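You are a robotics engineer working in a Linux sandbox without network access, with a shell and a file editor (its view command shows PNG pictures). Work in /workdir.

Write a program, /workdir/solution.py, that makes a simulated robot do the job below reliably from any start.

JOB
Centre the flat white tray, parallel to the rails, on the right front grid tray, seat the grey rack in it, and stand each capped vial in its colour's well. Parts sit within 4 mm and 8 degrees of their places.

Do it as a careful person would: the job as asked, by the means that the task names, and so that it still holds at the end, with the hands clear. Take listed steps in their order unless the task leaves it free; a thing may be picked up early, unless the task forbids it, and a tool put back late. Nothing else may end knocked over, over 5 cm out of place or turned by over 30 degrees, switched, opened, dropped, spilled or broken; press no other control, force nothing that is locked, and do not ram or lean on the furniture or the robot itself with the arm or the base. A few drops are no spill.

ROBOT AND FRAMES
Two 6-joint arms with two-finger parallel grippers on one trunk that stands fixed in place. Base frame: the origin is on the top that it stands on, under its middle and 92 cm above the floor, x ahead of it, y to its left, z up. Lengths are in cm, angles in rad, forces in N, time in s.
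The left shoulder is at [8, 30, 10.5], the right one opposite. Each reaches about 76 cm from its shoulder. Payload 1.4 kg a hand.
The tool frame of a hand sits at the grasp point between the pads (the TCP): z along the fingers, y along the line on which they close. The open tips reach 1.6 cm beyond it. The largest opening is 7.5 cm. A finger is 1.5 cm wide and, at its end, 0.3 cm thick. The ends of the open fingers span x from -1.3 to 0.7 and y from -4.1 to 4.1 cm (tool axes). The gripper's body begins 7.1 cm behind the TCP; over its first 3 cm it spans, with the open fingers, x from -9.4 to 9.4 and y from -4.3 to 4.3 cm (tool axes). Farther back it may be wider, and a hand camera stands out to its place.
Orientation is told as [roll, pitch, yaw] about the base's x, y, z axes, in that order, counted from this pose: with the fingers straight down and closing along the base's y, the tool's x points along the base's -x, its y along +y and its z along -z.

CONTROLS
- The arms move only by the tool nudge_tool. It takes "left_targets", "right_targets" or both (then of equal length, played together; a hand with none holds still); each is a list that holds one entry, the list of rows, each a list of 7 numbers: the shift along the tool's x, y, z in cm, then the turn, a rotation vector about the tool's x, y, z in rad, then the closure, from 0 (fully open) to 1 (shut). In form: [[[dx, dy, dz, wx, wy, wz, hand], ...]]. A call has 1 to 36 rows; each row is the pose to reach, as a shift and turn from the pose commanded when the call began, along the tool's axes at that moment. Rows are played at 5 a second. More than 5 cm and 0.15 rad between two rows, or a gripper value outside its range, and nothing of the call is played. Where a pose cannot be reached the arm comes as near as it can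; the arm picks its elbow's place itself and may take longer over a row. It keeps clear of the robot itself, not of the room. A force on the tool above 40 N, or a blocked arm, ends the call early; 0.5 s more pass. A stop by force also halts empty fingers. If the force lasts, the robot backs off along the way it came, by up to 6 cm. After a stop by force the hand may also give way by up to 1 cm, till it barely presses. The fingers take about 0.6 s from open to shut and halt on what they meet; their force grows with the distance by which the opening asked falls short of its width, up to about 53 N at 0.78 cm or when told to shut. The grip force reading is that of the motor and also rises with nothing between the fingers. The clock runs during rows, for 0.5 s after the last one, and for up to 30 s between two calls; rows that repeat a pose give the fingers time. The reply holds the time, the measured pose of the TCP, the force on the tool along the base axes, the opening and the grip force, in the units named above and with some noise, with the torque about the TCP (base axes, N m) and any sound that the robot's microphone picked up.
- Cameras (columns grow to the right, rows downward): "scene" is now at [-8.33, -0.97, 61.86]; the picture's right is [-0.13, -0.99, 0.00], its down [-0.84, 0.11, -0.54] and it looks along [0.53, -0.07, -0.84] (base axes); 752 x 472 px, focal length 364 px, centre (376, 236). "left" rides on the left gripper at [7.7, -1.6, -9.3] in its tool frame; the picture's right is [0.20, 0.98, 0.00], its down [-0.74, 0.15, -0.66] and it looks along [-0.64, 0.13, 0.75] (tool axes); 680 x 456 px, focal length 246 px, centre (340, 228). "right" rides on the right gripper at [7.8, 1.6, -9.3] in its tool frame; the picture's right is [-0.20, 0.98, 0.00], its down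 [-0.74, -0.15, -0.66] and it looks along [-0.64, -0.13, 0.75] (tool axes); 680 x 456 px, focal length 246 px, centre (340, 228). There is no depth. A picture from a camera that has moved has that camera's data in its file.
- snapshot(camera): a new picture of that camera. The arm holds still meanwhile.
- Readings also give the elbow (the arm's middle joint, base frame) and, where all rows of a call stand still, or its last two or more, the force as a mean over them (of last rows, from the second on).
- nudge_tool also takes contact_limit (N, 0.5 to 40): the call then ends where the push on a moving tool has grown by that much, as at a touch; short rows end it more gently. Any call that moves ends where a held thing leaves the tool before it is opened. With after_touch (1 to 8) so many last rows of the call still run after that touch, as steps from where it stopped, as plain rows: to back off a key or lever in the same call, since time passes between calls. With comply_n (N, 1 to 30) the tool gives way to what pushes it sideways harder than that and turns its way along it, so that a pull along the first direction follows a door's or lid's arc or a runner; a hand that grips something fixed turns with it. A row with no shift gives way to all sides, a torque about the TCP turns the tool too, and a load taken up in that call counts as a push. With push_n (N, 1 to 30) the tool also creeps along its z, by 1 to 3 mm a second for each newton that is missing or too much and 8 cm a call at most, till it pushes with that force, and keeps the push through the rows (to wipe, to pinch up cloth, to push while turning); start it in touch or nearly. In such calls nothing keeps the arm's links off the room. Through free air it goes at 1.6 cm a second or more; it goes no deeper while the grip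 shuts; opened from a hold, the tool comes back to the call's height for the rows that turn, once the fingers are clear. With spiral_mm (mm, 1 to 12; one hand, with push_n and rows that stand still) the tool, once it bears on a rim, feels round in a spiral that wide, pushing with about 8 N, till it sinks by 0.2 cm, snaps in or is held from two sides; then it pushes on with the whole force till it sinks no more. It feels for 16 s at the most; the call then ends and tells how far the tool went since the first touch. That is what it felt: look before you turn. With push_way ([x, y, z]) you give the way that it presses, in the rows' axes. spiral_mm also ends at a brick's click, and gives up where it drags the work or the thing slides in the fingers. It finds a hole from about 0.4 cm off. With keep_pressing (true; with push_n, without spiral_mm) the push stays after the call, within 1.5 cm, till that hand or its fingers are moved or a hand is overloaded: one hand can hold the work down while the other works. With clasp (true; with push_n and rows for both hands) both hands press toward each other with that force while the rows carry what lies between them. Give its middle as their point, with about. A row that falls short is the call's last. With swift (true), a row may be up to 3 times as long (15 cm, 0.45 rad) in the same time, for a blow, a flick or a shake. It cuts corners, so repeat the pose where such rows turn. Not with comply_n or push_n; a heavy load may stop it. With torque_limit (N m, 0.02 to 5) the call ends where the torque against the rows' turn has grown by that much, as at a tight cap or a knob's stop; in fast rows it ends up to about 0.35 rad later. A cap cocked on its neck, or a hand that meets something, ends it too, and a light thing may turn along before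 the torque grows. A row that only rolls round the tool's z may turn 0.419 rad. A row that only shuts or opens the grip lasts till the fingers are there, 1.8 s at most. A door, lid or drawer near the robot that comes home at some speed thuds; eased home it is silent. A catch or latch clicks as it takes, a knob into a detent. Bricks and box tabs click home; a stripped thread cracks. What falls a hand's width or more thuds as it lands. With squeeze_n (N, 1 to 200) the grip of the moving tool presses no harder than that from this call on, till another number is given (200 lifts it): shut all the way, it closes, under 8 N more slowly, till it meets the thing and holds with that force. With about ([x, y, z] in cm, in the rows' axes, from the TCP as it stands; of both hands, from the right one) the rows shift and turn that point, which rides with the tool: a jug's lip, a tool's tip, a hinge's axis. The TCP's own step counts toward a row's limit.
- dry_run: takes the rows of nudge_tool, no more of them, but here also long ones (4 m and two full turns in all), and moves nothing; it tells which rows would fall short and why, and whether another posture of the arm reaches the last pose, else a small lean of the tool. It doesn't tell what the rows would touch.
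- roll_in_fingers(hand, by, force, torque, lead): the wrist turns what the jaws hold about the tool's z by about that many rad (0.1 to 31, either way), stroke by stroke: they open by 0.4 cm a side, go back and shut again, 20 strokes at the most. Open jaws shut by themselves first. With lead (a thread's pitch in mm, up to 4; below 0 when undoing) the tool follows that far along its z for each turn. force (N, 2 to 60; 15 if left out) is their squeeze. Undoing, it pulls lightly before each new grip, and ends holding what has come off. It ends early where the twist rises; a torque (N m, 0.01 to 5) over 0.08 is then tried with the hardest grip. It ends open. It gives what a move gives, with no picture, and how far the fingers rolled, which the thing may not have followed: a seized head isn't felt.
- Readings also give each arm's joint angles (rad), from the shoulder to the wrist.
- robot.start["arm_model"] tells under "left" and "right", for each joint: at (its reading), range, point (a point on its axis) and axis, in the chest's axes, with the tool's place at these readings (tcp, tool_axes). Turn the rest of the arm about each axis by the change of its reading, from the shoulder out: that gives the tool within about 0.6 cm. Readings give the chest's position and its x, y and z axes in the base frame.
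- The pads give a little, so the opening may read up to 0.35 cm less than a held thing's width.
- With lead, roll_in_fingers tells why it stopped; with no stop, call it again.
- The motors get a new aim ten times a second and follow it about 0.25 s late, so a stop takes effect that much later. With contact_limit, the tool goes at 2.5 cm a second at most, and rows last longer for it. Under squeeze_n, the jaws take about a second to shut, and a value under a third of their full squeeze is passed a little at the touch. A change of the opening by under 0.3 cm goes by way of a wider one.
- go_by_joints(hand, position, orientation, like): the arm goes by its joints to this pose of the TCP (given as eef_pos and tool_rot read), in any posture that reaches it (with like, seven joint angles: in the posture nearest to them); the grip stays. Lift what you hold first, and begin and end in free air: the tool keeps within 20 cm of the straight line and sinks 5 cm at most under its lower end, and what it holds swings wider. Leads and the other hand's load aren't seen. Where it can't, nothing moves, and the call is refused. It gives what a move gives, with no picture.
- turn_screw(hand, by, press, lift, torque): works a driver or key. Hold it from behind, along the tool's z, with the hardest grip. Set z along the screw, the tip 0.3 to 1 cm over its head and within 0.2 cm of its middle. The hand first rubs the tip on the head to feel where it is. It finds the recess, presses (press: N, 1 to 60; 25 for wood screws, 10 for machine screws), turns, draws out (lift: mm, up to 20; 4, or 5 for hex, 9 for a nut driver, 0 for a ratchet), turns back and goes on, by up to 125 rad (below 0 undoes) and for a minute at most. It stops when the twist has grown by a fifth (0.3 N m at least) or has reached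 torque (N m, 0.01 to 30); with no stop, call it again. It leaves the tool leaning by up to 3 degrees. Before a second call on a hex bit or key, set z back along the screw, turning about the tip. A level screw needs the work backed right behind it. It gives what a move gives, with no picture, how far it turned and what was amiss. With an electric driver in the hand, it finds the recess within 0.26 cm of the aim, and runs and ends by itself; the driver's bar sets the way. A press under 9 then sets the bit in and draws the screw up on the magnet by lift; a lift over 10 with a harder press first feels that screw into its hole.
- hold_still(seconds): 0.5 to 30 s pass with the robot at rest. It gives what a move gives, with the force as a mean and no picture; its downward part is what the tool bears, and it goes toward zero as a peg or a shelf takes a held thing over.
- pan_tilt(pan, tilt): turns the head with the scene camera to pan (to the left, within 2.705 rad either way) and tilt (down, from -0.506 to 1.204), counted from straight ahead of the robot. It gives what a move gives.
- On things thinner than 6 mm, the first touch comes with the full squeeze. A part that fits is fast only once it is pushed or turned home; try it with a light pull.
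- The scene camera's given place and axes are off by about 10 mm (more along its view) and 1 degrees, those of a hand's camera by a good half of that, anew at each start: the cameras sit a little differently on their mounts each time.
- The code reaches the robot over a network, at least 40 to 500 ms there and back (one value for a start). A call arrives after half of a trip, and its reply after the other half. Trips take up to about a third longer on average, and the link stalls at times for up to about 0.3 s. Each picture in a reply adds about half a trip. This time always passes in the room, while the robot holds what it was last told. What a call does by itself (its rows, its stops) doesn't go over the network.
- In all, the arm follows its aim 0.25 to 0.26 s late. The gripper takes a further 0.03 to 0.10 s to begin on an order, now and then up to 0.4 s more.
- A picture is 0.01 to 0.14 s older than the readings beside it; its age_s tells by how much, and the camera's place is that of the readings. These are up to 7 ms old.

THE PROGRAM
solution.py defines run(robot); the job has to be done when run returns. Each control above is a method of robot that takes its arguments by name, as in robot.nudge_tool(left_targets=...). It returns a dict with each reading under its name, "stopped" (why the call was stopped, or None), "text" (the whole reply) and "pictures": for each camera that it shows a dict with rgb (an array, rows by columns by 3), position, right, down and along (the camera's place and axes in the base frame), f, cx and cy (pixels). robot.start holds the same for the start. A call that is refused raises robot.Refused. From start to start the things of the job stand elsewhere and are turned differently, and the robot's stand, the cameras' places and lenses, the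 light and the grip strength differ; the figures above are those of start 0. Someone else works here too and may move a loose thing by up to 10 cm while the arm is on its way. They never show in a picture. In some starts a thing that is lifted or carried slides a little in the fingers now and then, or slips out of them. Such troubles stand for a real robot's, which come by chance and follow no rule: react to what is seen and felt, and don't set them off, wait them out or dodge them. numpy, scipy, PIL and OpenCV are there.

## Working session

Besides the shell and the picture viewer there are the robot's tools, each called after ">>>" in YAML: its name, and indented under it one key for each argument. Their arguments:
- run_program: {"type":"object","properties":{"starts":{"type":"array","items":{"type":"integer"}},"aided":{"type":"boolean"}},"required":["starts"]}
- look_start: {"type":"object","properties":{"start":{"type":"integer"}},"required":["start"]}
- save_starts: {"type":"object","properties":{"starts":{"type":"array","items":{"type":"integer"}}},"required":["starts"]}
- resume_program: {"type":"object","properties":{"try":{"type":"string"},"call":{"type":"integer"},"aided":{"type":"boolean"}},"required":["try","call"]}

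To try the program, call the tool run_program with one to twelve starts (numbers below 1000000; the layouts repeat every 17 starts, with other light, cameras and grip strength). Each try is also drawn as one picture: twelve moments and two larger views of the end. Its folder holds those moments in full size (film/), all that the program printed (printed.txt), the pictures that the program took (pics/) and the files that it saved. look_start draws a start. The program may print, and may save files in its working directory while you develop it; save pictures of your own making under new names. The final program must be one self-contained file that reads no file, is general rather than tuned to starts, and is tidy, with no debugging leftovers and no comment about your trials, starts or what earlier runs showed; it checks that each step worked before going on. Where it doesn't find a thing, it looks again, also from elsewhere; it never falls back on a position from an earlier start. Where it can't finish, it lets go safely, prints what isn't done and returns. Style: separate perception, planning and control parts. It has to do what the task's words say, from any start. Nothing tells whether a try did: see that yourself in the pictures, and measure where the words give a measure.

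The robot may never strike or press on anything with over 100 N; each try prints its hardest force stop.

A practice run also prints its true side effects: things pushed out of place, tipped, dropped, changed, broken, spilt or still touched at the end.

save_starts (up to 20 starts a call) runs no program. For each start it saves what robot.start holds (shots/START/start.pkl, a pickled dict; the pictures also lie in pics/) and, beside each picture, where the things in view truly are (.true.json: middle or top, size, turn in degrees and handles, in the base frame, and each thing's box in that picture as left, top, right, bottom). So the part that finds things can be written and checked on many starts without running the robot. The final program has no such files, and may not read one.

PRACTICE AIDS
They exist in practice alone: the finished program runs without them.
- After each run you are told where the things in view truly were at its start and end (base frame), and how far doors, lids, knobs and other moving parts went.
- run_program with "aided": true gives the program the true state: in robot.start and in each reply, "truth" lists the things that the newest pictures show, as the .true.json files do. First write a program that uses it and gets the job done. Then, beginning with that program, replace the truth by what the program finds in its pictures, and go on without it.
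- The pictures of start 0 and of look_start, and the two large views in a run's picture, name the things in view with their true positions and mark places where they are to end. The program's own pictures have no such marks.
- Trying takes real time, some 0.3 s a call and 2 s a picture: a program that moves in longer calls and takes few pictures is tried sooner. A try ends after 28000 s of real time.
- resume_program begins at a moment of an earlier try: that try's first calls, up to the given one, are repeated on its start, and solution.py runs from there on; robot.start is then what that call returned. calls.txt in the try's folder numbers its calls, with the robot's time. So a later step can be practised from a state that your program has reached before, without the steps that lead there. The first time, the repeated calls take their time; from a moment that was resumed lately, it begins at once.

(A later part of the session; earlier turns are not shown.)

```bash
cd /workdir; cat dev/parts/g_world.py dev/parts/i_plan.py
```

```text
# --- What is known of the station ---------------------------------------------------------------------

class Thing:
    """A part of the job: its shape, where it belongs on its support, and where it was last seen."""

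    radius = 0.0
    first_tolerance = 0.32
    least_agreeing = 40
    close_spread = resting(0.2, 0.02)
    held_spread = np.array([0.3, 0.05, 0.3, 0.04, 0.1, 0.02])
    slides = list(itertools.product((0, 0.7), (0, -0.15, 0.15)))

    def __init__(self, name, support, place):
        self.name, self.support, self.place = name, support, pose(place)
        self.pose, self.lost, self.placed = self.goal(), True, False
        self.goal_height = self.pose[2, 3]
        self.tries, self.seatings, self.failed_grips = 0, 0, []

    def supports(self):
        return [self.support] + self.support.supports() if self.support else []

    def is_due(self):
        return all(support.placed for support in self.supports())

    def goal(self):
        return self.support.pose @ self.place if self.support else self.place

    def solid(self):
        return Solid(self.pose, self.half, self.top, self.radius)

    def corners(self):
        return box(self.half, self.top)

    def alike(self, other):
        """Of the poses that look the same as the thing's own, the one nearest to another."""
        return self.pose

    def shift_from(self, other):
        return gap(self.alike(other), other, 5)

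    def sits(self):
        """Whether the thing is in its place. Early seatings are asked for more, to allow for errors of sight."""
        tolerance = TOLERANCE if self.placed else min(self.first_tolerance + 0.03 * (self.seatings - 1), TOLERANCE)
        change = change_between(self.goal(), self.alike(self.goal()))
        return length(change[:2]) < tolerance and abs(change[2]) < 0.35 and length(change[3:]) < 0.05

    def trusts(self, fit):
        return fit.share >= 0.4 and fit.agreeing >= self.least_agreeing

    def upsets(self, view, guesses, half):
        """Beliefs for the thing lying askew, as after a fall, where it was guessed to be level."""
        top = pose(self.top * UP)
        for guess, roll in itertools.product(guesses, (0, -0.3, 0.3)):
            yield Belief(guess @ top @ pose(-self.top * UP @ turn((0, -roll, 0)), turn((0, roll, 0))),
                         loose(1, 0.1), top, FAR_REACHES)

    def grip_at_width(self, grip, width):
        """The grip as the fingers' opening tells it."""
        return grip


class Tray(Thing):
    """From close by, little shows where the tray lies along its own length."""

    half, top = TRAY_HALF, TRAY_TOP
    first_tolerance = 0.2
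    close_spread = Thing.close_spread * (1, 0.01, 1, 1, 1, 1)
    held_spread = np.array([0.003, 0.02, 0.003, 0.02, 0.02, 0.01])
    slides = Thing.slides[:3]

    def fit(self, view, belief, bodies):
        return fit_tray(view, belief, bodies)

    def guesses(self, view, centre, half):
        rough = tray_guesses(view, centre, half, np.radians(np.arange(-45, 46, 3)))
        return [guess @ pose((0, along, 0)) for guess in rough for along in (0, -1.2, 1.2)]

    def grip_at_width(self, grip, width):
        """Once it has slid past its ledge, the tray hangs by its narrower rim."""
        outward = np.sign(grip[0, 3]) * (TRAY_HALF[0] - width / 2) - grip[0, 3]
        return pose((outward, 0, abs(outward))) @ grip if abs(outward) > 0.3 else grip


class Rack(Thing):
    half, top = RACK_HALF, RACK_TOP

    def fit(self, view, belief, bodies):
        return fit_rack(view, belief, bodies)

    def guesses(self, view, centre, half):
        return rack_guesses(view, centre, half)


class Vial(Thing):
    half, top, radius = (0, 0), VIAL_TOP, VIAL_RADIUS
    first_tolerance = TOLERANCE
    least_agreeing = 25
    held_spread = np.array([0.2, 0.01, 0.2, 0.003, 0.1, 0.003])
    slides = list(itertools.product((0, 0.9, 1.8), (0, -0.3, 0.3)))

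    def __init__(self, colour, rack):
        super().__init__(f"{colour} vial", rack, WELLS[colour] - WELL_DEPTH * UP)
        self.colour = colour

    def corners(self):
        return cylinder(VIAL_RADIUS, 0, VIAL_TOP)

    def alike(self, other):
        return self.pose @ flat_pose(0, 0, 0, yaw_of(inverse(self.pose) @ other))

    def fit(self, view, belief, bodies):
        return fit_vial(view, self.colour, belief, bodies)

    def trusts(self, fit):
        """Only in a well can a vial sink into its supports."""
        sunk = clearance(apply(fit.pose, [0.6 * UP]), [below.solid() for below in self.supports() if below.placed]) == 0
        to_wells = apply(self.support.pose, list(WELLS.values())) - fit.pose[:3, 3]
        return super().trusts(fit) and (not sunk or length(to_wells[:, :2]).min() < 0.8)

    def caps(self, view, centre, half):
        return [cap for cap in cap_places(view, self.colour, centre[2], self.support.pose) if length(cap - centre) < half]

    def guesses(self, view, centre, half):
        return [pose(cap - CAP_MIDDLE * UP) for cap in self.caps(view, centre + CAP_MIDDLE * UP, half)]

    def upsets(self, view, guesses, half):
        """Beliefs for the vial leaning or lying on the bench or on what is higher. That shows only from nearby."""
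        for level, standing in itertools.product((0, GRID_TOP, self.goal_height + 1), (True, False)):
            centre = at_height(guesses[0], level + (CAP_MIDDLE if standing else VIAL_RADIUS))[:3, 3]
            spread = np.array([0.5, 0.5, 0.8 if level else 0.1, *((0.1, 0.1, 0.01) if standing else (0.01, 0.01, 0.2))])
            for cap in self.caps(view, centre, half):
                if length(cap - view.eye) < 32 and (cap[0] > BENCH_X[1] or not level):
                    turned = [lying(cap, yaw) for yaw in np.radians(range(0, 360, 20))]
                    for guess in [pose(cap - CAP_MIDDLE * UP)] if standing else turned:
                        yield Belief(guess, spread, inverse(guess) @ pose(cap))


class Station:
    """The grid trays and the job's things."""

    def __init__(self):
        self.grids = []
        self.tray = Tray("white tray", None, GRID_TOP * UP)
        self.rack = Rack("grey rack", self.tray, TRAY_FLOOR * UP)
        self.vials = [Vial(colour, self.rack) for colour in HUES]
        self.things = [self.tray, self.rack] + self.vials

    def known(self, *left_out):
        return [thing for thing in self.things if not thing.lost and thing not in left_out]

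    def unplaced(self):
        return [thing for thing in self.things if not (thing.placed and thing.is_due())]

    def next_thing(self, most_tries):
        """The thing to see to next: a lost one, else one that is due or has to come off that one first. Or None."""
        due = [thing for thing in self.unplaced() if (thing.lost or thing.is_due()) and thing.tries < most_tries]
        thing = min(due, key=lambda thing: thing.tries - 2.5 * thing.lost, default=None)
        loads = [load for load in self.known()
                 if thing in load.supports() and load.shift_from(load.goal()) < 2 and load.tries < most_tries]
        return loads[-1] if loads and not (thing.lost or thing.sits()) else thing

    def bodies(self, *left_out):
        """The corners of the things that may hide others."""
        return [apply(thing.pose, thing.corners()) for thing in self.known(*left_out)]

    def found_in(self, view):
        """Find the grid trays in a view given in the robot's frame. Returns that frame's pose in the station as
        this camera has it, or None."""
        grids = find_grids(view)
        if not grids:
            return None
        rough = inverse(grids[0])
        view.camera = rough @ view.camera
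        fit, self.grids = fit_grids(view, [rough @ grid for grid in grids], np.eye(4), loose(2, 0.03), 0.6)
        return fit and inverse(fit.pose) @ rough

    def fit(self, view):
        return fit_grids(view, self.grids, np.eye(4), loose(0.3, 0.01), 0.03, self.bodies())[0]

    def pose_in(self, view):
        """The station's own pose as this view has it; as it is believed, where the grid trays do not show."""
        fit = self.fit(view)
        return fit.pose if fit else np.eye(4)

    def ties(self, view):
        """Correct a view's camera pose by the grid trays in it. Tells whether they show."""
        fit = self.fit(view)
        if fit:
            view.move_by(inverse(fit.pose))
        return fit is not None

    def best_pose(self, view, thing, usual, unusual=()):
        """The pose that fits best from the usual beliefs, unless an unusual one does clearly better; or None."""
        best, best_merit = None, 0
        for beliefs, weight in ((usual, 1), (unusual, 0.72)):
            for fit in filter(thing.trusts, (thing.fit(view, belief, self.bodies(thing)) for belief in beliefs)):
                merit = weight * fit.agreeing ** 0.5 * fit.share ** 1.5
                if merit > best_merit:
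                    best, best_merit = fit, merit
            if best and best.share > 0.85:
                break
        return best and best.pose

    def track(self, view, thing, spread):
        """Refine a thing's pose, known within spread. Tells whether the view shows it there."""
        return self.note(thing, self.best_pose(view, thing, [Belief(thing.pose, spread)]))

    def follow_held(self, view, thing, tool, grip):
        """Set a held thing's pose: as the grip has it, unless the view clearly shows that it has slid."""
        thing.pose, pads = tool @ inverse(grip), grip @ pose(UP)
        slid = [pads @ offset((0, 0, -down, 0, pivot, 0)) for down, pivot in thing.slides]
        self.note(thing, self.best_pose(
            view, thing, [Belief(thing.pose, 0.15 * thing.held_spread, pads, NEAR_REACHES)],
            [Belief(thing.pose @ pads @ inverse(at), thing.held_spread, at, FAR_REACHES) for at in slid]))

    def find(self, view, thing, expected, half):
        """The pose of a thing that the view shows resting within half of an expected pose, or None."""
        guesses = [expected] + [
            guess for height in (0, thing.goal_height)
            for guess in thing.guesses(view, at_height(expected, height)[:3, 3], half)
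            if any((abs(guess - grid)[:2, 3] < GRID_HALF).all() for grid in self.grids) == (height > 0)]
        return self.best_pose(view, thing, [Belief(guess, resting(1, 0.05)) for guess in guesses],
                              thing.upsets(view, guesses, half))

    @staticmethod
    def note(thing, found):
        if found is not None:
            thing.pose, thing.lost = found, False
        return found is not None

    def locate(self, view, thing, half):
        """Find a thing within half of its last pose, and note the new one. Tells whether the view shows it."""
        return self.note(thing, self.find(view, thing, thing.pose, half))

    def notices_moves(self, view, thing):
        """Tell whether another vial has been moved into the neighbourhood of a thing, and note where it stands."""
        for vial in (vial for vial in self.known(thing) if vial in self.vials and not vial.placed):
            found = self.find(view, vial, vial.pose, 12)
            if found is not None and gap(found, vial.pose, 0) > 2 and gap(found, thing.pose, 0) < 15:
                return self.note(vial, found)
        return False

    def survey(self, view):
        """Look over the whole station for the things whose place is not known."""
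        for thing, centre, half in ((self.tray, (0, -20, 0), 25), (self.rack, (-25, 0, 0), 45)):
            if thing.lost:
                self.note(thing, self.find(view, thing, pose(centre), half))
        if not self.rack.lost:
            caps = find_caps(view, self.bodies(*self.vials))
            for vial in self.vials:
                if vial.lost and not (view.eye[2] < 40 and self.locate(view, vial, 80)):
                    self.note(vial, caps.get(vial.colour))

    def goal_in(self, view, thing):
        """A thing's place as this view has it."""
        if thing.support is not self.rack:
            return self.pose_in(view) @ thing.goal()
        if not (self.track(view, self.rack, loose(0.3, 0.01)) or self.locate(view, self.rack, 3)):
            raise Trouble("the rack was not seen in its place")
        return thing.goal()

    def judge(self, view, thing):
        """Note whether a thing sits in its place."""
        thing.lost = not self.locate(view, thing, 12)
        thing.placed = not thing.lost and thing.sits()

    def judge_in_rack(self, view, vial):
        self.goal_in(view, vial)
        self.judge(view, vial)

    def sighting(self, view, mount, spread):
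        """The true pose of the tool that carries this view's camera, and its covariance; or None."""
        fit, self.grids = fit_grids(view, self.grids, match_holes(view, self.grids, spread), loose(1, 0.03), 0.05)
        if fit is None:
            return None
        tool = inverse(fit.pose) @ view.camera @ inverse(mount)
        to_tool = np.eye(6)
        to_tool[:3, 3:] = np.cross(tool[:3, 3], np.eye(3))
        return tool, to_tool @ np.linalg.inv(fit.information + 1e-3 * np.eye(6)) @ to_tool.T


# --- Clearance and paths ------------------------------------------------------------------------------

def cloud(hulls, count=6):
    """Points along the lines between the corners of convex bodies."""
    return np.concatenate([np.linspace(a, b, count) for hull in hulls for a, b in itertools.combinations(hull, 2)])


@functools.lru_cache(maxsize=None)
def hand_cloud(opening):
    camera = list(itertools.product((5.0, 10.8), (-3.8, 3.8), (-7.4, -13)))
    wrist = list(itertools.product((-8.4, -0.4), (-4, 4), (-11, -22)))
    return cloud(gripper_hulls(opening) + [camera, wrist])


def bench_up_to(height):
    return Solid(pose(-10 * UP), (200, 200), 10 + height, 0)


def fixtures(robot, shoulders, grids):
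    """What stands fast: the bench and what bounds its free stretch, the grid trays, the robot's trunk and arm bases."""
    return ([bench_up_to(0), Solid(pose((np.mean(BENCH_X), BENCH_Y[0] - 22, 0)), (18, 20), PANEL_TOP, 0),
             Solid(pose((0, BENCH_Y[1] + 50, 0)), (100, 50), 100, 0),
             Solid(robot, (0, 0), 60, 3.5), Solid(robot, (0, 0), 5, 5.5)]
            + [Solid(robot @ pose((x, y, 0)), (0, 0), 14, 4.8) for x, y, _ in shoulders]
            + [Solid(grid, GRID_HALF, GRID_TOP, 0) for grid in grids])


def free_spots(thing, middle, solids):
    """Poses on the bench with room for a thing, the roomy ones near the given y first. A vial that has fallen over
    may also be laid there, with its cap toward the robot."""
    points = cloud([thing.corners()]) * (1, 1, 0) + UP
    spots = [pose((x, middle + y, 0)) for x in BENCH_X[1] - np.array([5, 9, 13]) for y in range(-24, 25, 4)]
    rooms = [clearance(apply(spot, points), [solid for solid in solids if solid.pose[2, 3] > -1]) for spot in spots]
    merits = [min(room, 6) - 0.15 * abs(spot[1, 3] - middle) for spot, room in zip(spots, rooms)]
    spots = [spots[i] for i in np.argsort(merits)[::-1] if rooms[i] > 2.2][:8]
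    laid = [spot @ lying(VIAL_RADIUS * UP, yaw) @ pose(VIAL_TOP / 2 * UP) for spot in spots[:4] for yaw in (3.1, 3.7, 2.5)]
    return spots + laid * int(lean_of(thing.pose) > 1)


def eased(count):
    """Shares of a way, from its start to its end, that begin and end gently."""
    shares = np.linspace(0, 1, int(count) + 3)
    return shares ** 2 * (3 - 2 * shares)


def line(model, joints, end, step=2.0):
    """Joint angles that lead the tool straight to a pose."""
    start, path = model.tool(joints), [joints]
    for share in eased(gap(start, end, 25) / step)[1:]:
        path.append(model.nearest_joints(moved(start, share * change_between(start, end)), path[-1]))
    return path


def sweep(model, start, end):
    """Joint angles that swing the arm to another posture while the tool's height and lean change evenly."""
    first, last, path = model.tool(start), model.tool(end), []
    for share in eased(max(gap(first, last, 30) / 2.4, abs(end - start).max() / 0.08)):
        joints, level = start + share * (end - start), first[2] + share * (last[2] - first[2])
        tool = model.tool(joints)
        tool = moved(tool, np.r_[0, 0, 0, np.cross(tool[:3, :3] @ unit(level[:3]), UP)])
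        path.append(model.nearest_joints(at_height(tool, level[3]), joints))
    return path


def route(model, start, end, points, solids):
    """A path up, across and down to another posture, just high enough for these points of the tool to pass."""
    options = []
    for height in np.arange(8, 22, 1.5):
        up, down = (line(model, joints, raised(model.tool(joints), max(0, height - model.tool(joints)[2, 3])))
                    for joints in (start, end))
        across = sweep(model, up[-1], down[-1])
        room = min(clearance(apply(model.tool(joints), points), solids + [bench_up_to(VIAL_TOP)]) for joints in across)
        options.append((room - 0.01 * height, up + across + down[::-1]))
        if room > 1.8:
            break
    return max(options, key=lambda option: option[0])[1]


# --- Postures for looking -----------------------------------------------------------------------------

def tool_axes(yaw, tilt):
    """Fingers down, turned by yaw, and leaning toward the camera's side by tilt."""
    return turn(np.radians(yaw) * UP) @ FINGERS_DOWN @ turn((0, np.radians(tilt), 0))


def parking_posture(outward):
    """Joint angles with the hand raised, and swung by this share of the whole way out to the arm's own side."""
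    return np.array([-1.3 * outward, 0.2, 1.35, 1.45, np.pi / 2, 0])


def widest_parking(model, solids):
    postures = [parking_posture(outward) for outward in np.linspace(1, 0, 11)]
    return next((joints for joints in postures
                 if clearance(apply(model.tool(joints), hand_cloud(FULL_OPENING)), solids) > 4), postures[-1])


def overview_postures(model, point, solids):
    """Joint angles at which the hand camera looks down on a point, those square to the rails and steep first."""
    options = sorted(itertools.product((0, -20, 20, -45, 45, -80, 80), (-10, -25, -40), (2.5, -1)),
                     key=lambda option: abs(option[0]) - 0.5 * option[1])
    tools = [pose(point, tool_axes(yaw, tilt)) @ pose((-ahead, 0, -12)) for yaw, tilt, ahead in options]
    postures = [model.joints_for(tool) for tool in tools if clearance(apply(tool, hand_cloud(FULL_OPENING)), solids) > 1.5]
    return [joints for joints in postures if joints is not None]


def calibration_postures(model, grids, solids, count):
    """Joint angles, as unlike each other as may be, at which the hand camera sees a front grid tray."""
    options = []
    for grid, yaw, tilt, distance in itertools.product(grids[:2], range(-100, 101, 20), (5, -25), (-2, 8, 16, 24)):
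        tool = grid @ flat_pose(0, 0, 13, np.radians(yaw)) @ pose((-distance, 0, 0), tool_axes(0, tilt))
        if tool[0, 3] < 2 and clearance(apply(tool, hand_cloud(FULL_OPENING)), solids) > 3:
            options.append(model.joints_for(tool))
    options = np.reshape([joints for joints in options if joints is not None], (-1, 6))
    if len(options) < count:
        return list(options)
    chosen = [options[length(options - options.mean(0)).argmin()]]
    while len(chosen) < count:
        chosen.append(options[length((options[:, None] - chosen) * (2, 1, 1, 1, 1, 0.7)).min(1).argmax()])
    return sorted(chosen, key=lambda joints: yaw_of(model.tool(joints)))


# --- Grips --------------------------------------------------------------------------------------------

def grip_at(x, y, tips, yaw, tilt):
    """The tool's pose in a thing's frame, with the pads over (x, y) and the fingertips' lowest corner at tips."""
    height = tips + 0.8 * np.cos(np.radians(tilt)) + 0.72 * abs(np.sin(np.radians(tilt)))
    return pose((x, y, height), tool_axes(yaw, tilt)) @ pose(-0.8 * UP)


def grips_across(places, tips):
    """Grips across a long thing, with their costs."""
    return [(0.03 * abs(tilt) + 0.4 * abs(y), grip_at(x, y, tips, yaw, tilt)) for x in places
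            for y in (0, -2.5, 2.5, -5, 5, -8, 8, -11, 11) for yaw in (90, -90) for tilt in range(-40, 21, 10)]


def grips_around(tips):
    """Grips on a vial, with their costs. Those at about 50 degrees can take it lying and stand it up; those
    beyond can only turn it as it lies."""
    return [(0.0006 * (tilt + 5) ** 2 + 0.1 * max(0, abs(tilt + 15) - 15),
             grip_at(0, 0, tips + 0.25 * (abs(tilt) > 45), 0, tilt))
            for tilt in (0, -10, -20, -30, -40, 35, -48, 52, -90, 90, -115)]


# How a kind of thing is handled: its grips, the turns that leave it unchanged, the openings at which the fingers hold
# it, the openings for taking and leaving it, the squeeze, how far the hand must rise to be clear of it, and
# how deep it sinks into its place. The tray is too wide for the fingers, so they pinch one of its long walls.
Handling = namedtuple("Handling", "grips spins widths taking leaving squeeze rise depth")
HANDLING = {
    Tray: Handling(grips_across((-3.675, 3.675), 0.45), [np.eye(4)], (0.6, 2.3), 4.2, 4.2, 200, 2.1, 0.0),
    Rack: Handling(grips_across((0,), 1.0), [np.eye(4)], (4.15, 4.95), 6.1, 6.0, 200, 2.3, TRAY_LEDGE - TRAY_FLOOR),
    Vial: Handling(grips_around(WELL_DEPTH + 0.45), [flat_pose(0, 0, 0, yaw) for yaw in np.radians(range(0, 360, 15))],
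                   (1.6, 2.75), 4.4, 3.4, 30, 3.8, WELL_DEPTH)}

Plan = namedtuple("Plan", "cost arm grip start goal")


def stance_cost(model, tool, opening, rise, solids):
    """How awkward it is to work with the tool at this pose; infinite where it cannot be done. The very tips of the
    fingers need no room."""
    points = hand_cloud(opening)
    room = clearance(apply(tool, points[points[:, 2] < 1.1]), solids)
    low = model.joints_for(tool) if room > 0.3 else None
    high = model.joints_for(raised(tool, rise), low) if low is not None else None
    if high is None:
        return np.inf
    margins = np.minimum(high - model.lowest, model.highest - high)
    return 3 * max(0, 1.5 - room) ** 2 + 10 * np.square(np.maximum(0, (0.2, 0.2, 0.45, 0.2, 0.2, 0.2) - margins)).sum()


def leaving_spins(model, handling, goal, grip, solids):
    """The spins, with their costs, by which a thing in this grip can be left at a goal, best first."""
    spins = [(stance_cost(model, goal @ spin @ grip, handling.leaving, handling.rise, solids), spin)
             for spin in handling.spins]
    return sorted((entry for entry in spins if entry[0] < np.inf), key=lambda entry: entry[0])


def plan_moves(arms, thing, start, start_solids, goal, goal_solids):
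    """The arms and grips by which a thing can be taken from one pose to another, best first. Grips like those
    that have failed count as worse."""
    plans, handling = [], HANDLING[type(thing)]
    for arm, (grip_cost, grip) in itertools.product(arms, handling.grips):
        taking = [stance_cost(arm.model, start @ spin @ grip, handling.taking, handling.rise, start_solids)
                  for spin in handling.spins]
        if min(taking) < np.inf:
            plans += [Plan(grip_cost + cost + last_cost, arm, first @ grip, start, goal @ last @ inverse(first))
                      for last_cost, last in leaving_spins(arm.model, handling, goal, grip, goal_solids)[:1]
                      for first, cost in zip(handling.spins, taking) if cost < np.inf]
    return sorted(plans, key=lambda plan: plan.cost + sum(0.4 for grip in thing.failed_grips if gap(grip, plan.grip) < 3))
```

```bash
cd /workdir; cut -c1-200 runs/019_start28/trace.txt | sed -n 60,200p
```

```text
121 grasp 2.33
122 follow_held red [-22.3 25.1 0.02 0.01 -0.73 -0. ] (50, 0.64) T [-22.4 25.2] z2.6 f0.0 y-29 t0
124 reach 0.3 [-0.01 0.03 0.05]
125 follow_held red [-22.28 25.11 3.07 -0.16 -0.94 -0.03] (56, 0.72) T [-22.4 25.2] z5.7 f3.1 y-29 t0
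128 follow_held red [ 0.01 11.35 8.3 0.36 -0.79 30.81] (60, 0.77) T [-0.1 11.3] z11.0 f8.3 y2 t1
128 carry 31/-10
129 follow_held red [ 0.02 11.35 8.3 0.4 -0.94 30.81] (60, 0.77) T [-0.1 11.3] z11.0 f8.3 y2 t1
129 track True grey [ 0.12 0.02 3.28 0.08 -0.12 0.47] (233, 1.0) T [0.1 0. ] z4.5 f3.3 y0 t0
130 reach 0.15 [ 0.06 -0.06 0.01]
131 follow_held red [ 0.09 11.2 6.3 -0.05 -0.23 30.48] (62, 0.79) T [ 0. 11.2] z9.0 f6.3 y1 t1
131 track True grey [ 0.14 0.01 3.27 0.04 -0.18 0.55] (216, 1.0) T [0.1 0. ] z4.5 f3.3 y0 t0
132 reach 0.08 [0.03 0.03 0.05]
133 lower True [ 0.01 -0.02 -0.11] z 8.14 [0.2, -0.5, -0.2]
134 lower True [-0.01 0.01 0.2 ] z 7.24 [1.9, 0.8, 2.5]
138 track True grey [ 0.13 -0.04 3.26 0.09 -0.1 0.42] (235, 1.0) T [0.1 0. ] z4.5 f3.3 y1 t0
138 locate True red [-0.08 11.15 4.11 -0.01 -0.03 30.61] (49, 0.92) T [-0.1 11.2] z6.7 f4.1 y2 t0
138 judge red vial True
140 pick right orange vial -45/-20 [-0.19 0.19] ====
143 locate True orange [-24.34 0.94 -0. -0.24 -0.3 -0. ] (83, 0.88) T [-24.4 1.1] z2.6 f0.0 y-38 t0
144 reach 0.12 [ 0.04 0.05 -0.02]
145 track True orange [-24.29 0.96 -0.01 -0.53 -0.54 -0. ] (90, 0.95) T [-24.4 1.1] z2.6 f0.0 y-38 t0
146 lower True [0.01 0.02 0.06] z 3.79 [1.3, 0.1, 0.7]
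147 track True orange [-24.29 1.02 0. -0.75 -0.71 -0. ] (93, 0.97) T [-24.4 1.1] z2.6 f0.0 y-38 t0
148 grasp 2.35
149 follow_held orange [-24.3 0.99 0.02 -0.85 -0.82 -0. ] (73, 0.89) T [-24.4 1.1] z2.6 f0.0 y-38 t0
151 reach 0.3 [0.06 0. 0.09]
152 follow_held orange [-24.23 0.99 3.11 -0.87 -0.98 0.15] (70, 0.85) T [-24.3 1.1] z5.7 f3.1 y-37 t0
156 follow_held orange [ -0.13 6.51 8.18 0.09 0.05 135.37] (63, 0.77) T [-0.2 6.5] z10.9 f8.2 y98 t1
156 carry 90/-19
157 follow_held orange [ -0.13 6.52 8.17 0.09 0.04 135.37] (65, 0.79) T [-0.2 6.5] z10.9 f8.2 y98 t1
157 track True grey [ 0.09 -0.03 3.27 0.15 -0.02 0.47] (113, 1.0) T [0.1 0. ] z4.5 f3.3 y1 t0
158 reach 0.15 [0.03 0.09 0.2 ]
159 follow_held orange [ 0.08 6.82 6.49 -0.02 -0.47 135.19] (62, 0.76) T [0. 6.8] z9.2 f6.5 y98 t1
159 track True grey [ 0.1 0.04 3.28 0.23 -0.02 0.54] (115, 1.0) T [0.1 0. ] z4.5 f3.3 y1 t0
164 reach 0.08 [0.03 0.16 0.26]
165 lower True [ 0.04 -0.02 0.06] z 8.67 [2.2, 0.6, -0.1]
166 lower True [0.08 0. 0.13] z 7.77 [0.6, 0.4, 2.2]
170 track True grey [ 0.11 -0.07 3.27 0.21 0. 0.48] (109, 1.0) T [0.1 0. ] z4.5 f3.3 y1 t0
170 locate True orange [ 0.14 6.73 4.07 -0.14 -0.55 135.61] (52, 0.98) T [0.1 6.8] z6.7 f4.1 y98 t0
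170 judge orange vial True
197 pick right yellow vial 0/35 [0.46 0. ] ====
200 locate True yellow [-33.48 1.14 0.06 -0.06 -0.07 0. ] (42, 0.76) T [-33.5 1.3] z2.6 f0.0 y-10 t0
202 reach 0.12 [ 0.02 -0.04 -0.05]
203 track True yellow [-33.44 1.16 0.08 -0.07 -0.05 -0. ] (42, 0.86) T [-33.5 1.3] z2.6 f0.0 y-10 t0
206 lower False [-0.06 -0.09 3.41] z 3.85 [0.5, 0.0, 0.3]
206 !!!! Setback: the fingers met something on their way down
208 search yellow vial
211 locate True yellow [-33.35 1.2 0.07 -0.16 -0.17 0. ] (71, 0.86) T [-33.5 1.3] z2.6 f0.0 y-10 t0
213 pick right green vial 30/-10 [-0.12 -0.07] ====
215 locate True green [-31.29 15.78 -0.01 0.03 -0.11 -0. ] (77, 0.89) T [-31.4 15.8] z2.6 f0.0 y63 t0
220 reach 0.12 [-0.24 -0.06 -0.27]
221 track True green [-31.29 15.8 -0.11 0.12 -0.32 0. ] (82, 0.89) T [-31.4 15.8] z2.6 f0.0 y63 t0
222 lower True [-0.36 -0.04 -0.17] z 3.64 [0.4, 0.3, 0.6]
223 track True green [-31.31 15.81 -0.02 0.24 -0.44 -0. ] (85, 0.9) T [-31.4 15.8] z2.6 f0.0 y63 t0
224 grasp 2.36
225 follow_held green [-31.37 15.9 -0.01 0.31 -0.55 0. ] (63, 0.8) T [-31.4 15.9] z2.6 f0.0 y63 t0
227 reach 0.3 [-0.08 -0.05 -0.23]
228 follow_held green [-31.48 15.82 2.76 -0.22 -0.15 0.19] (62, 0.81) T [-31.6 15.9] z5.4 f2.7 y63 t1
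231 follow_held green [ 0.29 -1.9 7.26 -4.62 -0.04 0.48] (71, 0.92) T [ 0.2 -1.7] z9.9 f7.2 y63 t5
231 carry 31/-6
232 follow_held green [ 0.29 -1.9 7.26 -4.57 -0.13 0.49] (70, 0.91) T [ 0.2 -1.7] z9.9 f7.2 y63 t5
232 track True grey [ 0.15 0.01 3.3 -0.05 -0.13 0.67] (264, 1.0) T [0.1 0. ] z4.5 f3.3 y1 t0
237 !!!! Setback: the right hand fell short of its aim
238 set_down [-31.31 15.81 -0.02 0.24 -0.44 -0. ] ----
241 follow_held green [-32.06 14.49 1.41 -1.62 5.24 -0.1 ] (70, 0.91) T [-31.8 14.6] z4.0 f1.2 y62 t6
241 carry 30/-3
244 reach 0.2 [-0.08 0.15 -0.13]
245 follow_held green [-31.43 15.94 0.65 0.01 0.28 -0.09] (68, 0.87) T [-31.5 16. ] z3.3 f0.6 y62 t1
246 lower True [-0.2 -0.13 0.21] z 3.24 [0.6, 0.1, 3.7]
251 search green vial
254 locate True green [-31.55 15.59 -0.09 -0.83 0.42 1.3 ] (71, 0.85) T [-31.6 15.7] z2.6 f0.0 y64 t0
256 pick right blue vial 0/-10 [-0.14 0. ] ====
258 locate True blue [-26.96 10.1 -0.07 -0.11 -0.21 0. ] (75, 0.86) T [-27.1 10.2] z2.6 f0.0 y-21 t0
263 reach 0.12 [ 0.14 0. -0.34]
264 track True blue [-26.84 10.1 -0.1 -0.19 -0.39 -0. ] (77, 0.85) T [-27.1 10.2] z2.6 f0.0 y-21 t0
265 lower True [-0.35 -0.49 -0.64] z 3.65 [0.0, -0.6, -0.2]
266 track True blue [-26.96 10.14 -0.05 -0.18 -0.61 0. ] (73, 0.78) T [-27.1 10.2] z2.6 f0.0 y-21 t0
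267 grasp 2.38
268 follow_held blue [-26.97 9.64 -0.03 -0.18 -0.95 0.01] (54, 0.68) T [-27.1 9.7] z2.6 f0.0 y-21 t0
271 reach 0.3 [-0.05 -0.1 -0.62]
272 follow_held blue [-27.06 9.48 2.36 -1.23 -0.47 0.01] (65, 0.84) T [-27.2 9.6] z5.0 f2.4 y-21 t1
275 follow_held blue [ 0.72 -6.11 7.89 -4.36 -0.62 0.35] (58, 0.75) T [ 0.6 -5.9] z10.6 f7.8 y-21 t5
275 carry 0/-9
276 follow_held blue [ 0.73 -6.11 7.89 -4.36 -0.69 0.35] (59, 0.77) T [ 0.6 -5.9] z10.6 f7.8 y-21 t5
276 track True grey [-0. -0.05 3.28 -0.05 -0.2 0.22] (261, 1.0) T [-0.1 0. ] z4.5 f3.3 y0 t0
281 !!!! Setback: the right hand fell short of its aim
282 set_down [-26.96 10.14 -0.05 -0.18 -0.61 0. ] ----
285 follow_held blue [-27.78 9.11 1.39 -1.17 4.99 -0.25] (54, 0.7) T [-27.7 9.2] z4.1 f1.2 y-22 t7
285 carry 0/-3
287 reach 0.2 [-0.07 -0.12 -0.39]
288 follow_held blue [-27.07 9.98 0.37 -0.92 0.05 0.09] (53, 0.69) T [-27.2 10.1] z3.0 f0.4 y-22 t3
289 lower True [-0.16 -0.15 0.22] z 2.8 [0.4, -1.3, 5.9]
294 search blue vial
297 locate True blue [-27.17 9.47 -0.06 -2.19 0.58 1.22] (72, 0.87) T [-27.3 9.8] z2.6 f0.0 y-19 t0
299 pick right purple vial 0/-10 [-0.14 0. ] ====
301 locate True purple [-21.24 18.91 -0.01 -0.02 -0.2 -0. ] (80, 0.91) T [-21.3 18.9] z2.6 f0.0 y0 t0
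306 !!!! Setback: the right hand fell short of its aim
308 search purple vial
311 locate True purple [-21.25 18.88 -0.05 -0.11 -0.12 0. ] (73, 0.87) T [-21.3 18.9] z2.6 f0.0 y0 t0
686 pick left yellow vial -105/-20 [0.07 0.26] ====
690 locate True yellow [-33.47 1.15 0.06 -0.39 0.05 0. ] (82, 0.9) T [-33.5 1.3] z2.6 f0.0 y-10 t0
691 reach 0.12 [ 0.02 -0.09 -0.19]
692 track True yellow [-33.48 1.12 0.03 -0.66 0.23 0. ] (84, 0.89) T [-33.5 1.3] z2.6 f0.0 y-10 t0
694 lower True [-0.02 0.33 -0.3 ] z 3.83 [-0.2, 0.6, -0.1]
695 track True yellow [-33.44 1.09 0.05 -1.07 0.27 0. ] (85, 0.9) T [-33.5 1.3] z2.6 f0.0 y-10 t0
696 grasp 2.4
697 follow_held yellow [-33.57 1.12 0.07 -1.23 0.31 0. ] (61, 0.79) T [-33.6 1.3] z2.6 f0.0 y-10 t0
699 reach 0.3 [-0.1 0.11 -0.13]
700 follow_held yellow [-33.68 1.23 2.94 -1.27 0.42 0.13] (54, 0.71) T [-33.6 1.5] z5.5 f2.9 y-10 t0
700 set_down [-24.5 36.18 0. 0. 0. 150. ] ----
705 follow_held yellow [-24.46 36.08 2.47 0.05 -0.08 149.97] (63, 0.83) T [-24.5 36.1] z5.1 f2.4 y140 t2
705 carry 45/-19
706 reach 0.2 [-0.02 0.06 -0.01]
707 follow_held yellow [-24.54 36.24 0.79 0.3 0.05 149.9 ] (61, 0.8) T [-24.6 36.3] z3.4 f0.7 y140 t2
709 lower True [-0.02 -0.01 0.25] z 3.28 [2.0, -1.6, 2.3]
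715 pick right green vial 31/-9 [-0.12 -0.07] ====
718 locate True green [-31.59 15.66 -0.05 0.03 0.03 0. ] (76, 0.88) T [-31.6 15.7] z2.6 f0.0 y64 t0
723 reach 0.12 [-0.19 0.07 -0.22]
724 track True green [-31.54 15.69 -0.1 0.15 -0.13 1.3 ] (81, 0.88) T [-31.6 15.7] z2.6 f0.0 y64 t0
725 lower True [-0.55 -0.11 -0.16] z 3.65 [0.1, 0.3, 0.2]
726 track True green [-31.5 15.66 -0.05 0.12 -0.36 1.3 ] (84, 0.89) T [-31.6 15.7] z2.6 f0.0 y64 t0
727 grasp 2.36
728 follow_held green [-31.59 15.84 -0.02 0.32 -0.69 1.3 ] (70, 0.9) T [-31.7 15.9] z2.6 f0.0 y63 t0
730 reach 0.3 [-0.27 0.01 -0.33]
731 follow_held green [-31.89 15.83 2.65 0.02 -0.22 1.35] (66, 0.85) T [-32. 15.8] z5.3 f2.7 y63 t1
734 follow_held green [ 0.27 -1.87 7.44 -4.67 -0.36 0.4 ] (70, 0.9) T [ 0.1 -1.7] z10.1 f7.3 y62 t5
734 carry 30/-6
735 follow_held green [ 0.27 -1.87 7.44 -4.62 -0.45 0.4 ] (70, 0.9) T [ 0.1 -1.7] z10.1 f7.3 y62 t5
735 track True grey [-0.03 -0.03 3.31 -0.02 -0.2 0.05] (269, 1.0) T [-0.1 0. ] z4.5 f3.3 y0 t0
740 !!!! Setback: the right hand fell short of its aim
741 set_down [-31.5 15.66 -0.05 0.12 -0.36 1.3 ] ----
744 follow_held green [-32.38 14.81 1.64 -0.9 5.83 1.36] (71, 0.89) T [-32.1 14.9] z4.3 f1.5 y63 t7
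744 carry 31/-3
746 reach 0.2 [-0.12 -0.1 -0.15]
747 follow_held green [-31.66 15.52 0.61 -0.4 0.3 1.22] (67, 0.84) T [-31.7 15.6] z3.3 f0.6 y63 t1
748 lower True [-0.25 -0.28 0.23] z 3.25 [1.4, 0.2, 4.9]
753 search green vial
756 locate True green [-31.82 15.33 -0.02 -0.12 0.09 0. ] (67, 0.8) T [-31.9 15.4] z2.6 f0.0 y63 t0
758 pick right blue vial 1/-9 [-0.14 0. ] ====
760 locate True blue [-27.18 9.53 -0.1 -1.93 0.4 1.22] (75, 0.86) T [-27.3 9.8] z2.6 f0.0 y-19 t0
765 reach 0.12 [ 0.03 -0.03 -0.47]
```

```bash
cd /workdir; cat dev/util.py; cat dev/rec.py; sed -n 195,212p runs/019_start28/calls.txt | cut -c1-250
```

```text
import pickle,json,glob,time,sys
from sol import *
np.set_printoptions(precision=2,suppress=True,linewidth=200)
def start(i): return pickle.load(open(f'/workdir/shots/{i}/start.pkl','rb'))
def truth(i):
    T={}
    for c in('left','right','scene'):
        for t in json.load(open(f'/workdir/shots/{i}/pics/000_{c}.true.json'))['things']: T[t['name'].split()[0].split('-')[0]]=t
    return T
def tpose(t): return flat_pose(t['centre'][0],t['centre'][1],t['foot_top_z'][0],np.radians(t['yaw']+90))
def log(name): return pickle.load(open(f'/workdir/runs/{name}/log.pkl','rb'))
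def read_pose(r,h): return pose(r[h+'_eef_pos'],Rotation.from_euler('xyz',r[h+'_tool_rot']).as_matrix()@FINGERS_DOWN)
def deg(c): return np.r_[c[:3],np.degrees(c[3:])]
def save(ims,cols=2,out='/workdir/pics/a.png'):
    h=max(i.shape[0] for i in ims);w=max(i.shape[1] for i in ims)
    M=np.zeros((h*((len(ims)+cols-1)//cols),w*cols,3),np.uint8)
    for j,i in enumerate(ims):
        if i.ndim==2:i=np.dstack([i]*3)
        M[j//cols*h:j//cols*h+i.shape[0],j%cols*w:j%cols*w+i.shape[1]]=np.clip(i,0,255)
    cv2.imwrite(out,M[...,::-1])
def dots(im,px,col,s=1):
    for u,v in np.reshape(px,(-1,2)):
        u,v=int((u+.5)*s),int((v+.5)*s)
        if 0<=u<im.shape[1]-1 and 0<=v<im.shape[0]-1: im[v:v+2,u:u+2]=col
def top(v,frame,half,cell):
    _,_,P=v.from_above(v.grey,frame,half,cell); px=v.project(P); return (sample(v.rgb,px)*(v.shows(px,0)*.5+.5)[...,None])[::-1,::-1].copy()
from PIL import Image
def full_log(name):
    run=sorted(glob.glob(f'/workdir/runs/{name}*'))[0]
    st,calls=pickle.load(open(run+'/log.pkl','rb')); fs=[f for f in sorted(glob.glob(run+'/pics/*.png')) if not f.split('/')[-1].startswith('000')]; k=0
    for n,kw,r in calls:
        if not isinstance(r,str):
            for c,p in r['pictures'].items():
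                if k<len(fs): assert fs[k].endswith(c+'.png'); p['rgb']=np.array(Image.open(fs[k]).convert('RGB')); p['file']=fs[k]
                k+=1
    return st,calls


# ---- development only ----
import pickle, time, traceback
np.set_printoptions(precision=2, suppress=True, linewidth=200)
class Recorder:
    def __init__(self, robot):
        self._robot, self.start, self.Refused, self.calls, self.truth = robot, robot.start, robot.Refused, [], {}
        self._keep(robot.start); self.pics = 0
    def _keep(self, reply):
        for t in reply.get("truth") or []:
            self.truth[t["name"].split()[0].split("-")[0]] = dict(t, call=len(self.calls))
    def __getattr__(self, name):
        def call(**kw):
            try:
                reply = getattr(self._robot, name)(**kw)
            except self.Refused as e:
                self.calls.append((name, kw, str(e))); raise
            slim = dict(reply); slim["pictures"] = {k: {a: b for a, b in v.items() if a != "rgb"} for k, v in (reply.get("pictures") or {}).items()}
            self.calls.append((name, kw, slim)); self._keep(reply)
            return reply
        return call
    def save(self):
        pickle.dump((self.start, self.calls), open("log.pkl", "wb"))
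_run = run
def run(robot):
    robot = Recorder(robot); out = open("trace.txt", "w")
    def say(*a): print(len(robot.calls), *" ".join(map(str, a)).split(), file=out, flush=True)
    def key(t): return {"white": "flat"}.get(t.name.split()[0], t.name.split()[0])
    def true(t):
        e, g = robot.truth.get(key(t)), robot.truth.get("central")
        return e and g and "T %s z%s f%s y%d t%s" % (np.array(e["centre"][:2]) - g["centre"][:2], e["centre"][2], e["foot_top_z"][0], e["yaw"] + 90, e["tilt"])
    def d(T): c = change_between(np.eye(4), T); return np.r_[c[:3], np.degrees(c[3:])]
    def wrap(cls, name, after=None, before=None):
        f = getattr(cls, name, None)
        if f is None: return
        def g(self, *a, **k):
                if before: say(name, *before(self, *a, **k))
            r = f(self, *a, **k)
                if after: say("  " + name, *after(r, self, *a, **k))
            return r
        setattr(cls, name, g)
    last = {}
    for c in (Tray, Rack, Vial):
        def w(f=c.fit):
            def g(s, *a, **k): r = f(s, *a, **k); last[r.pose.tobytes()] = (r.agreeing, round(r.share, 2)); last[0] = max(last.get(0, (0, 0)), (r.agreeing, round(r.share, 2))); return r
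            return g
        c.fit = w()
    def show(t): b = last.pop(0, 0); return (t.name.split()[0], d(t.pose), last.get(t.pose.tobytes()) or ("none", b), true(t))
    wrap(Station, "track", lambda r, s, v, t, *a: (r, *show(t)))
    wrap(Station, "locate", lambda r, s, v, t, *a: (r, *show(t)))
    wrap(Station, "follow_held", lambda r, s, v, t, tool, grip: (*show(t), "SLID" * int(gap(t.pose, tool @ inverse(grip), 3) > 0.3)))
    wrap(Station, "judge", lambda r, s, v, t: (t.name, t.placed))
    wrap(Station, "fit", lambda r, s, *a, **k: ("grid", r is not None and d(r.pose)))
    wrap(Arm, "reach", lambda r, s, T, tol: (tol, change_between(T, s.tool)[:3]))
    wrap(Arm, "lower", lambda r, s, T, *a: (r, change_between(T, s.tool)[:3], "z", T[2, 3].round(2), robot.calls[-1][2][s.hand + "_wrist_force"]))
    wrap(Arm, "grasp", lambda r, s, *a: (s.width,))
    wrap(ArmModel, "learn", lambda r, s, *a: (r.round(1), s.errors[:3], np.degrees(s.errors[3:12]).round(1)))
    def desc(T): y = yaw_of(T); return "%d/%d" % (round(np.degrees(y)), round(np.degrees(turn_vector(FINGERS_DOWN @ turn(-y * UP) @ T[:3, :3])[1])))
    wrap(Job, "pick", before=lambda s, arm, t, g: (arm.hand, t.name, desc(t.pose @ g), g[:2, 3], "===="))
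    wrap(Job, "carry", lambda r, s, arm, *a: (desc(arm.tool),))
    wrap(Job, "set_down", before=lambda s, arm, T: (d(T), "----"))
    wrap(Job, "search", before=lambda s, t: (t.name,))
    import builtins
    def log_print(*a, **k):
        if "file" not in k: say("!!!!", *a); a = (len(robot.calls), *a)
        builtins.print(*a, **k)
    globals()["print"] = log_print; Job.attempt.__globals__["print"] = log_print
    try: _run(robot)
    except Exception: traceback.print_exc(limit=-4)
    robot.save()
195 410.2 s dry_run
196 410.3 s dry_run
197 410.4 s dry_run
198 418.7 s nudge_tool
199 419.8 s nudge_tool
200 419.9 s snapshot
201 423.4 s nudge_tool
202 425.6 s nudge_tool
203 425.7 s snapshot
204 427.1 s nudge_tool
205 427.9 s nudge_tool
206 428.7 s nudge_tool
207 429.9 s nudge_tool
208 430.9 s nudge_tool
209 431.2 s dry_run
210 437.1 s nudge_tool
211 437.2 s snapshot
212 440.5 s dry_run
```

```bash
cd /workdir; cat dev/parts/h_model.py dev/parts/c_geom.py dev/parts/a_head.py
```

```text
# ======================================================================================================
# Planning
# ======================================================================================================

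class ArmModel:
    """An arm's kinematics: as its motors read it in the robot's frame, and as it truly lies in the station.

    The two differ by the errors: the base's pose, the joints' offsets, their sag under weight, the tool's pose.
    """

    ERROR_SPREAD = np.r_[2.2, 2.2, 0.7, 0.02, 0.02, 0.03, 0.03, 0.03, 0.04, 0.06, 0.06, 0.06,
                         loose(3e-4, 7e-4), loose(0.12, 0.007)]
    ERROR_LEFT = loose(0.07, 0.003)
    ELBOW_RANGE = (0.55, 2.7)

    def __init__(self, given, chest):
        self.used = length(np.array(given["axis"])) > 0.5
        self.home, ends, points, axes = (np.array(given[key])[self.used] for key in ("at", "range", "point", "axis"))
        self.points, self.axes = points + chest, unit(axes)
        self.home_tool = pose(np.add(given["tcp"], chest), true_axes(given["tool_axes"]))
        self.stops = ends[:, 0] + 0.01, ends[:, 1] - 0.01
        self.lowest, self.highest = ends[:, 0] + 0.035, ends[:, 1] - 0.035
        self.lowest[2], self.highest[2] = self.ELBOW_RANGE
        self.lowest[4], self.highest[4] = self.lowest[4] + 0.4, self.highest[4] - 0.4
        self.robot = np.eye(4)
        self.errors = np.zeros(len(self.ERROR_SPREAD))

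    def chain(self, joints):
        """The tool's pose as read, and a point on each joint's axis and that axis, all in the robot's frame."""
        frame, points, axes = np.eye(4), [], []
        for point, axis, angle in zip(self.points, self.axes, joints - self.home):
            points.append(apply(frame, point))
            axes.append(frame[:3, :3] @ axis)
            rotation = turn(angle * axis)
            frame = frame @ pose(point - rotation @ point, rotation)
        return frame @ self.home_tool, np.array(points), np.array(axes)

    def read(self, joints):
        return self.chain(joints)[0]

    def bends(self, joints, errors):
        """By how much each joint truly stands beyond its reading."""
        tool, points, axes = self.chain(joints)
        levers = (np.cross(UP, apply(tool, GRIPPER_CENTRE) - points) * axes).sum(1)
        return errors[6:12] + errors[12:18] * levers

    def tool(self, joints, errors=None):
        """The tool's true pose."""
        errors = self.errors if errors is None else errors
        return self.robot @ offset(errors[:6]) @ self.read(joints + self.bends(joints, errors)) @ offset(errors[18:])

    def joints_reading(self, read, joints, lowest=-np.inf, highest=np.inf):
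        """The joint angles near the given ones that come closest to this pose as read."""
        weights = loose(1.0, 6.0)
        for _ in range(14):
            tool, points, axes = self.chain(joints)
            slopes = np.c_[np.cross(axes, tool[:3, 3] - points), axes] * weights
            wanted = change_between(tool, read) * weights
            for _ in range(2):
                step = np.linalg.solve(slopes @ slopes.T + 0.01 * np.eye(6), slopes @ wanted)
                slopes[(joints <= lowest) & (step < 0) | (joints >= highest) & (step > 0)] = 0
            joints = np.clip(joints + step / max(1, abs(step).max() / 0.5), lowest, highest)
            if abs(step).max() < 2e-4:
                break
        return joints

    def nearest_joints(self, tool, near=None):
        """The joint angles within the limits that truly bring the tool closest to this pose."""
        read = inverse(self.robot @ offset(self.errors[:6])) @ tool @ inverse(offset(self.errors[18:]))
        if near is None:
            x, y, _ = apply(read, WRIST_POINT) - self.points[0]
            near = self.home + self.axes[:, 2] * (np.arctan2(y, x), 0, 0, 0, 0, wrapped(yaw_of(read) - np.arctan2(y, x)))
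        for _ in range(2):
            bends = self.bends(near, self.errors)
            near = self.joints_reading(read, near + bends, self.lowest + bends, self.highest + bends) - bends
        return near

    def joints_for(self, tool, near=None):
        """The joint angles that truly bring the tool to this pose, or None where it is out of reach."""
        joints = self.nearest_joints(tool, near)
        return joints if gap(self.tool(joints), tool) < 0.05 else None

    def learn(self, sightings):
        """Fit the errors to (joints, true tool pose, its covariance). Returns each one's miss in units of noise."""
        scales = [np.linalg.inv(np.linalg.cholesky(doubt + np.diag(self.ERROR_LEFT ** 2))) for _, _, doubt in sightings]

        def residuals(errors):
            return np.array([scale @ change_between(self.tool(joints, errors), tool)
                             for (joints, tool, _), scale in zip(sightings, scales)])

        trust = np.full((len(sightings), 1), 0.1)
        for scale in (30, 15, 8, 4, 3, 3):
            self.errors, _ = solve(lambda x: (trust * residuals(x)).ravel(), self.errors, self.ERROR_SPREAD, 2, 4.0)
            trust = 1 / np.hypot(1, length(residuals(self.errors))[:, None] / scale)
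        return length(residuals(self.errors))



class Trouble(Exception):
    """A step did not go as planned."""


def turn(vector):
    return cv2.Rodrigues(np.array(vector, float))[0]


def turn_vector(matrix):
    return Rotation.from_matrix(matrix[:3, :3]).as_rotvec()


def true_axes(rows):
    """The rotation nearest to three rounded axes."""
    return Rotation.from_matrix(np.transpose(rows)).as_matrix()


def pose(position=(0, 0, 0), axes=np.eye(3)):
    matrix = np.eye(4)
    matrix[:3, :3], matrix[:3, 3] = axes, position
    return matrix


def flat_pose(x, y, z, yaw):
    return pose((x, y, z), turn(yaw * UP))


def inverse(frame):
    return pose(-frame[:3, :3].T @ frame[:3, 3], frame[:3, :3].T)


def apply(frame, points):
    return np.asarray(points, float) @ frame[:3, :3].T + frame[:3, 3]


def moved(frame, change):
    """The frame shifted by change[:3] and turned about its own origin by change[3:], along the outer axes."""
    return pose(frame[:3, 3] + change[:3], turn(change[3:]) @ frame[:3, :3])


def offset(change):
    return pose(change[:3], turn(change[3:]))


def change_between(start, end):
    return np.r_[end[:3, 3] - start[:3, 3], turn_vector(end[:3, :3] @ start[:3, :3].T)]


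def gap(start, end, lever=8.0):
    """How far two poses lie apart; their turn counts as seen at the end of a lever."""
    change = change_between(start, end)
    return max(length(change[:3]), lever * length(change[3:]))


def raised(frame, height):
    return pose(frame[:3, 3] + height * UP, frame[:3, :3])


def at_height(frame, height):
    return raised(frame, height - frame[2, 3])


def yaw_of(frame):
    return np.arctan2(-frame[0, 1], frame[1, 1])


def lean_of(frame):
    return np.arccos(np.clip(frame[2, 2], -1, 1))


def wrapped(angle, period=2 * np.pi):
    return (angle + period / 2) % period - period / 2


def length(vectors):
    return np.linalg.norm(vectors, axis=-1)


def unit(vectors):
    return vectors / (length(vectors)[..., None] + 1e-12)


def compass(count):
    angles = (np.arange(count) + 0.5) * 2 * np.pi / count
    return np.c_[np.cos(angles), np.sin(angles), np.zeros(count)]


def solve(residuals, start, spread, rounds=3, robust=2.0):
    """Robust least squares of residuals given in units of their noise, with a prior of zero +- spread on the
    unknowns. Returns the unknowns and the information that the residuals alone give on them."""
    x = np.array(start, float)
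    prior = np.diag(1 / np.square(spread))
    for _ in range(rounds):
        r = residuals(x)
        slopes = np.stack([(residuals(x + step) - r) / 1e-5 for step in 1e-5 * np.eye(len(x))], 1)
        weighted = slopes.T / (1 + (r / robust) ** 2)
        information = weighted @ slopes
        x -= np.linalg.solve(information + prior, weighted @ r + prior @ x)
    return x, information


def box(half, top):
    return np.array(list(itertools.product((-half[0], half[0]), (-half[1], half[1]), (0, top))), float)


def cylinder(radius, low, high):
    return np.concatenate([radius * compass(10) + height * UP for height in (low, high)])


def clearance(points, solids):
    """The least distance of the points from the solids."""
    least = np.inf
    for solid in solids:
        local = apply(inverse(solid.pose), points)
        beside = length(np.maximum(abs(local[:, :2]) - solid.half, 0)) - solid.radius
        above = np.maximum(local[:, 2] - solid.top, -local[:, 2])
        least = min(least, np.hypot(np.maximum(beside, 0), np.maximum(above, 0)).min())
    return least


def gripper_hulls(opening):
    """Corners of the convex pieces of the fingers and the gripper's body, in the tool frame."""
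    sections = [(1.6, -0.7, 0.72, 0.23), (-1.3, -2.7, 0.87, 0.64), (-5.4, -5.6, 1.07, 2.15), (-7.1, -9.4, 1.15, 2.2)]
    rings = [[(x, opening / 2 + y, z) for x in (far, near) for y in (0, thickness)]
             for z, far, near, thickness in sections]
    fingers = [np.array(a + b) * (1, side, 1) for a, b in zip(rings, rings[1:]) for side in (-1, 1)]
    return fingers + [np.array(list(itertools.product((-9.4, 1.1), (-5.5, 5.5), (-6.7, -11))))]


"""Set the white tray on the right front grid tray, seat the rack in it and stand the vials in their wells.

Lengths are in cm and angles in rad. Poses are 4 x 4 matrices in the station frame, unless named otherwise. That frame
lies at bench level under the middle of the right front grid tray, with y along the rails and z up. A thing's own
frame lies in the middle of its foot, with y along its length.

The parts of this file: shapes and geometry, perception, planning, control, and the job's steps.
"""
import contextlib
import functools
import itertools
from collections import namedtuple

import cv2
import numpy as np
from scipy.optimize import linear_sum_assignment
from scipy.spatial import ConvexHull
from scipy.spatial.transform import Rotation

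# ======================================================================================================
# Shapes and geometry
# ======================================================================================================

UP = np.array([0.0, 0.0, 1.0])
FINGERS_DOWN = np.diag([-1.0, 1.0, -1.0])
FULL_OPENING = 7.5
TOLERANCE = 0.38
GRIPPER_CENTRE, WRIST_POINT = (-4.4, 0, -9), (-4.4, 0, -16.5)

# The free stretch of the bench, between the rails, the control panel and the equipment at its left end.
BENCH_X, BENCH_Y = (-55, -15.5), (-43, 75)
PANEL_TOP = 10

GRID_TOP = 2.8
GRID_HALF = np.array([11.6, 11.0])
GRID_HOLE_RADIUS = 1.43
GRID_PITCH = np.array([3.645, 3.245, 0])
GRID_HOLES = np.array([GRID_PITCH * (i - 2, j - 2.5, 0) + GRID_TOP * UP for i in range(5) for j in range(6)])

TRAY_HALF, TRAY_INNER_HALF, TRAY_POCKET_HALF = (4.7, 16.1), (3.7, 15.1), (2.65, 14.05)
TRAY_TOP, TRAY_LEDGE, TRAY_FLOOR = 1.8, 1.1, 0.48

RACK_HALF, RACK_TOP = (2.35, 13.7), 2.4
RING_RADII = (1.44, 2.05)
WELL_DEPTH = 1.6
HUES = {"red": 1, "orange": 27, "yellow": 52, "green": 135, "blue": 222, "purple": 265}
WELLS = {colour: np.array([0, 4.5 * (2.5 - i), RACK_TOP]) for i, colour in enumerate(HUES)}

VIAL_RADIUS, VIAL_TOP = 1.25, 5.25
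CAP_MIDDLE = 5.1

# The opaque pieces of a vial: its coloured cap, the crimp below that, and the pale cake at its bottom.
Drum = namedtuple("Drum", "radius low high")
CAP, CRIMP, CAKE = Drum(1.11, 4.99, 5.21), Drum(1.03, 4.3, 4.99), Drum(1.11, 0.14, 1.24)

# An upright box, grown sideways by a radius.
Solid = namedtuple("Solid", "pose half top radius")
```

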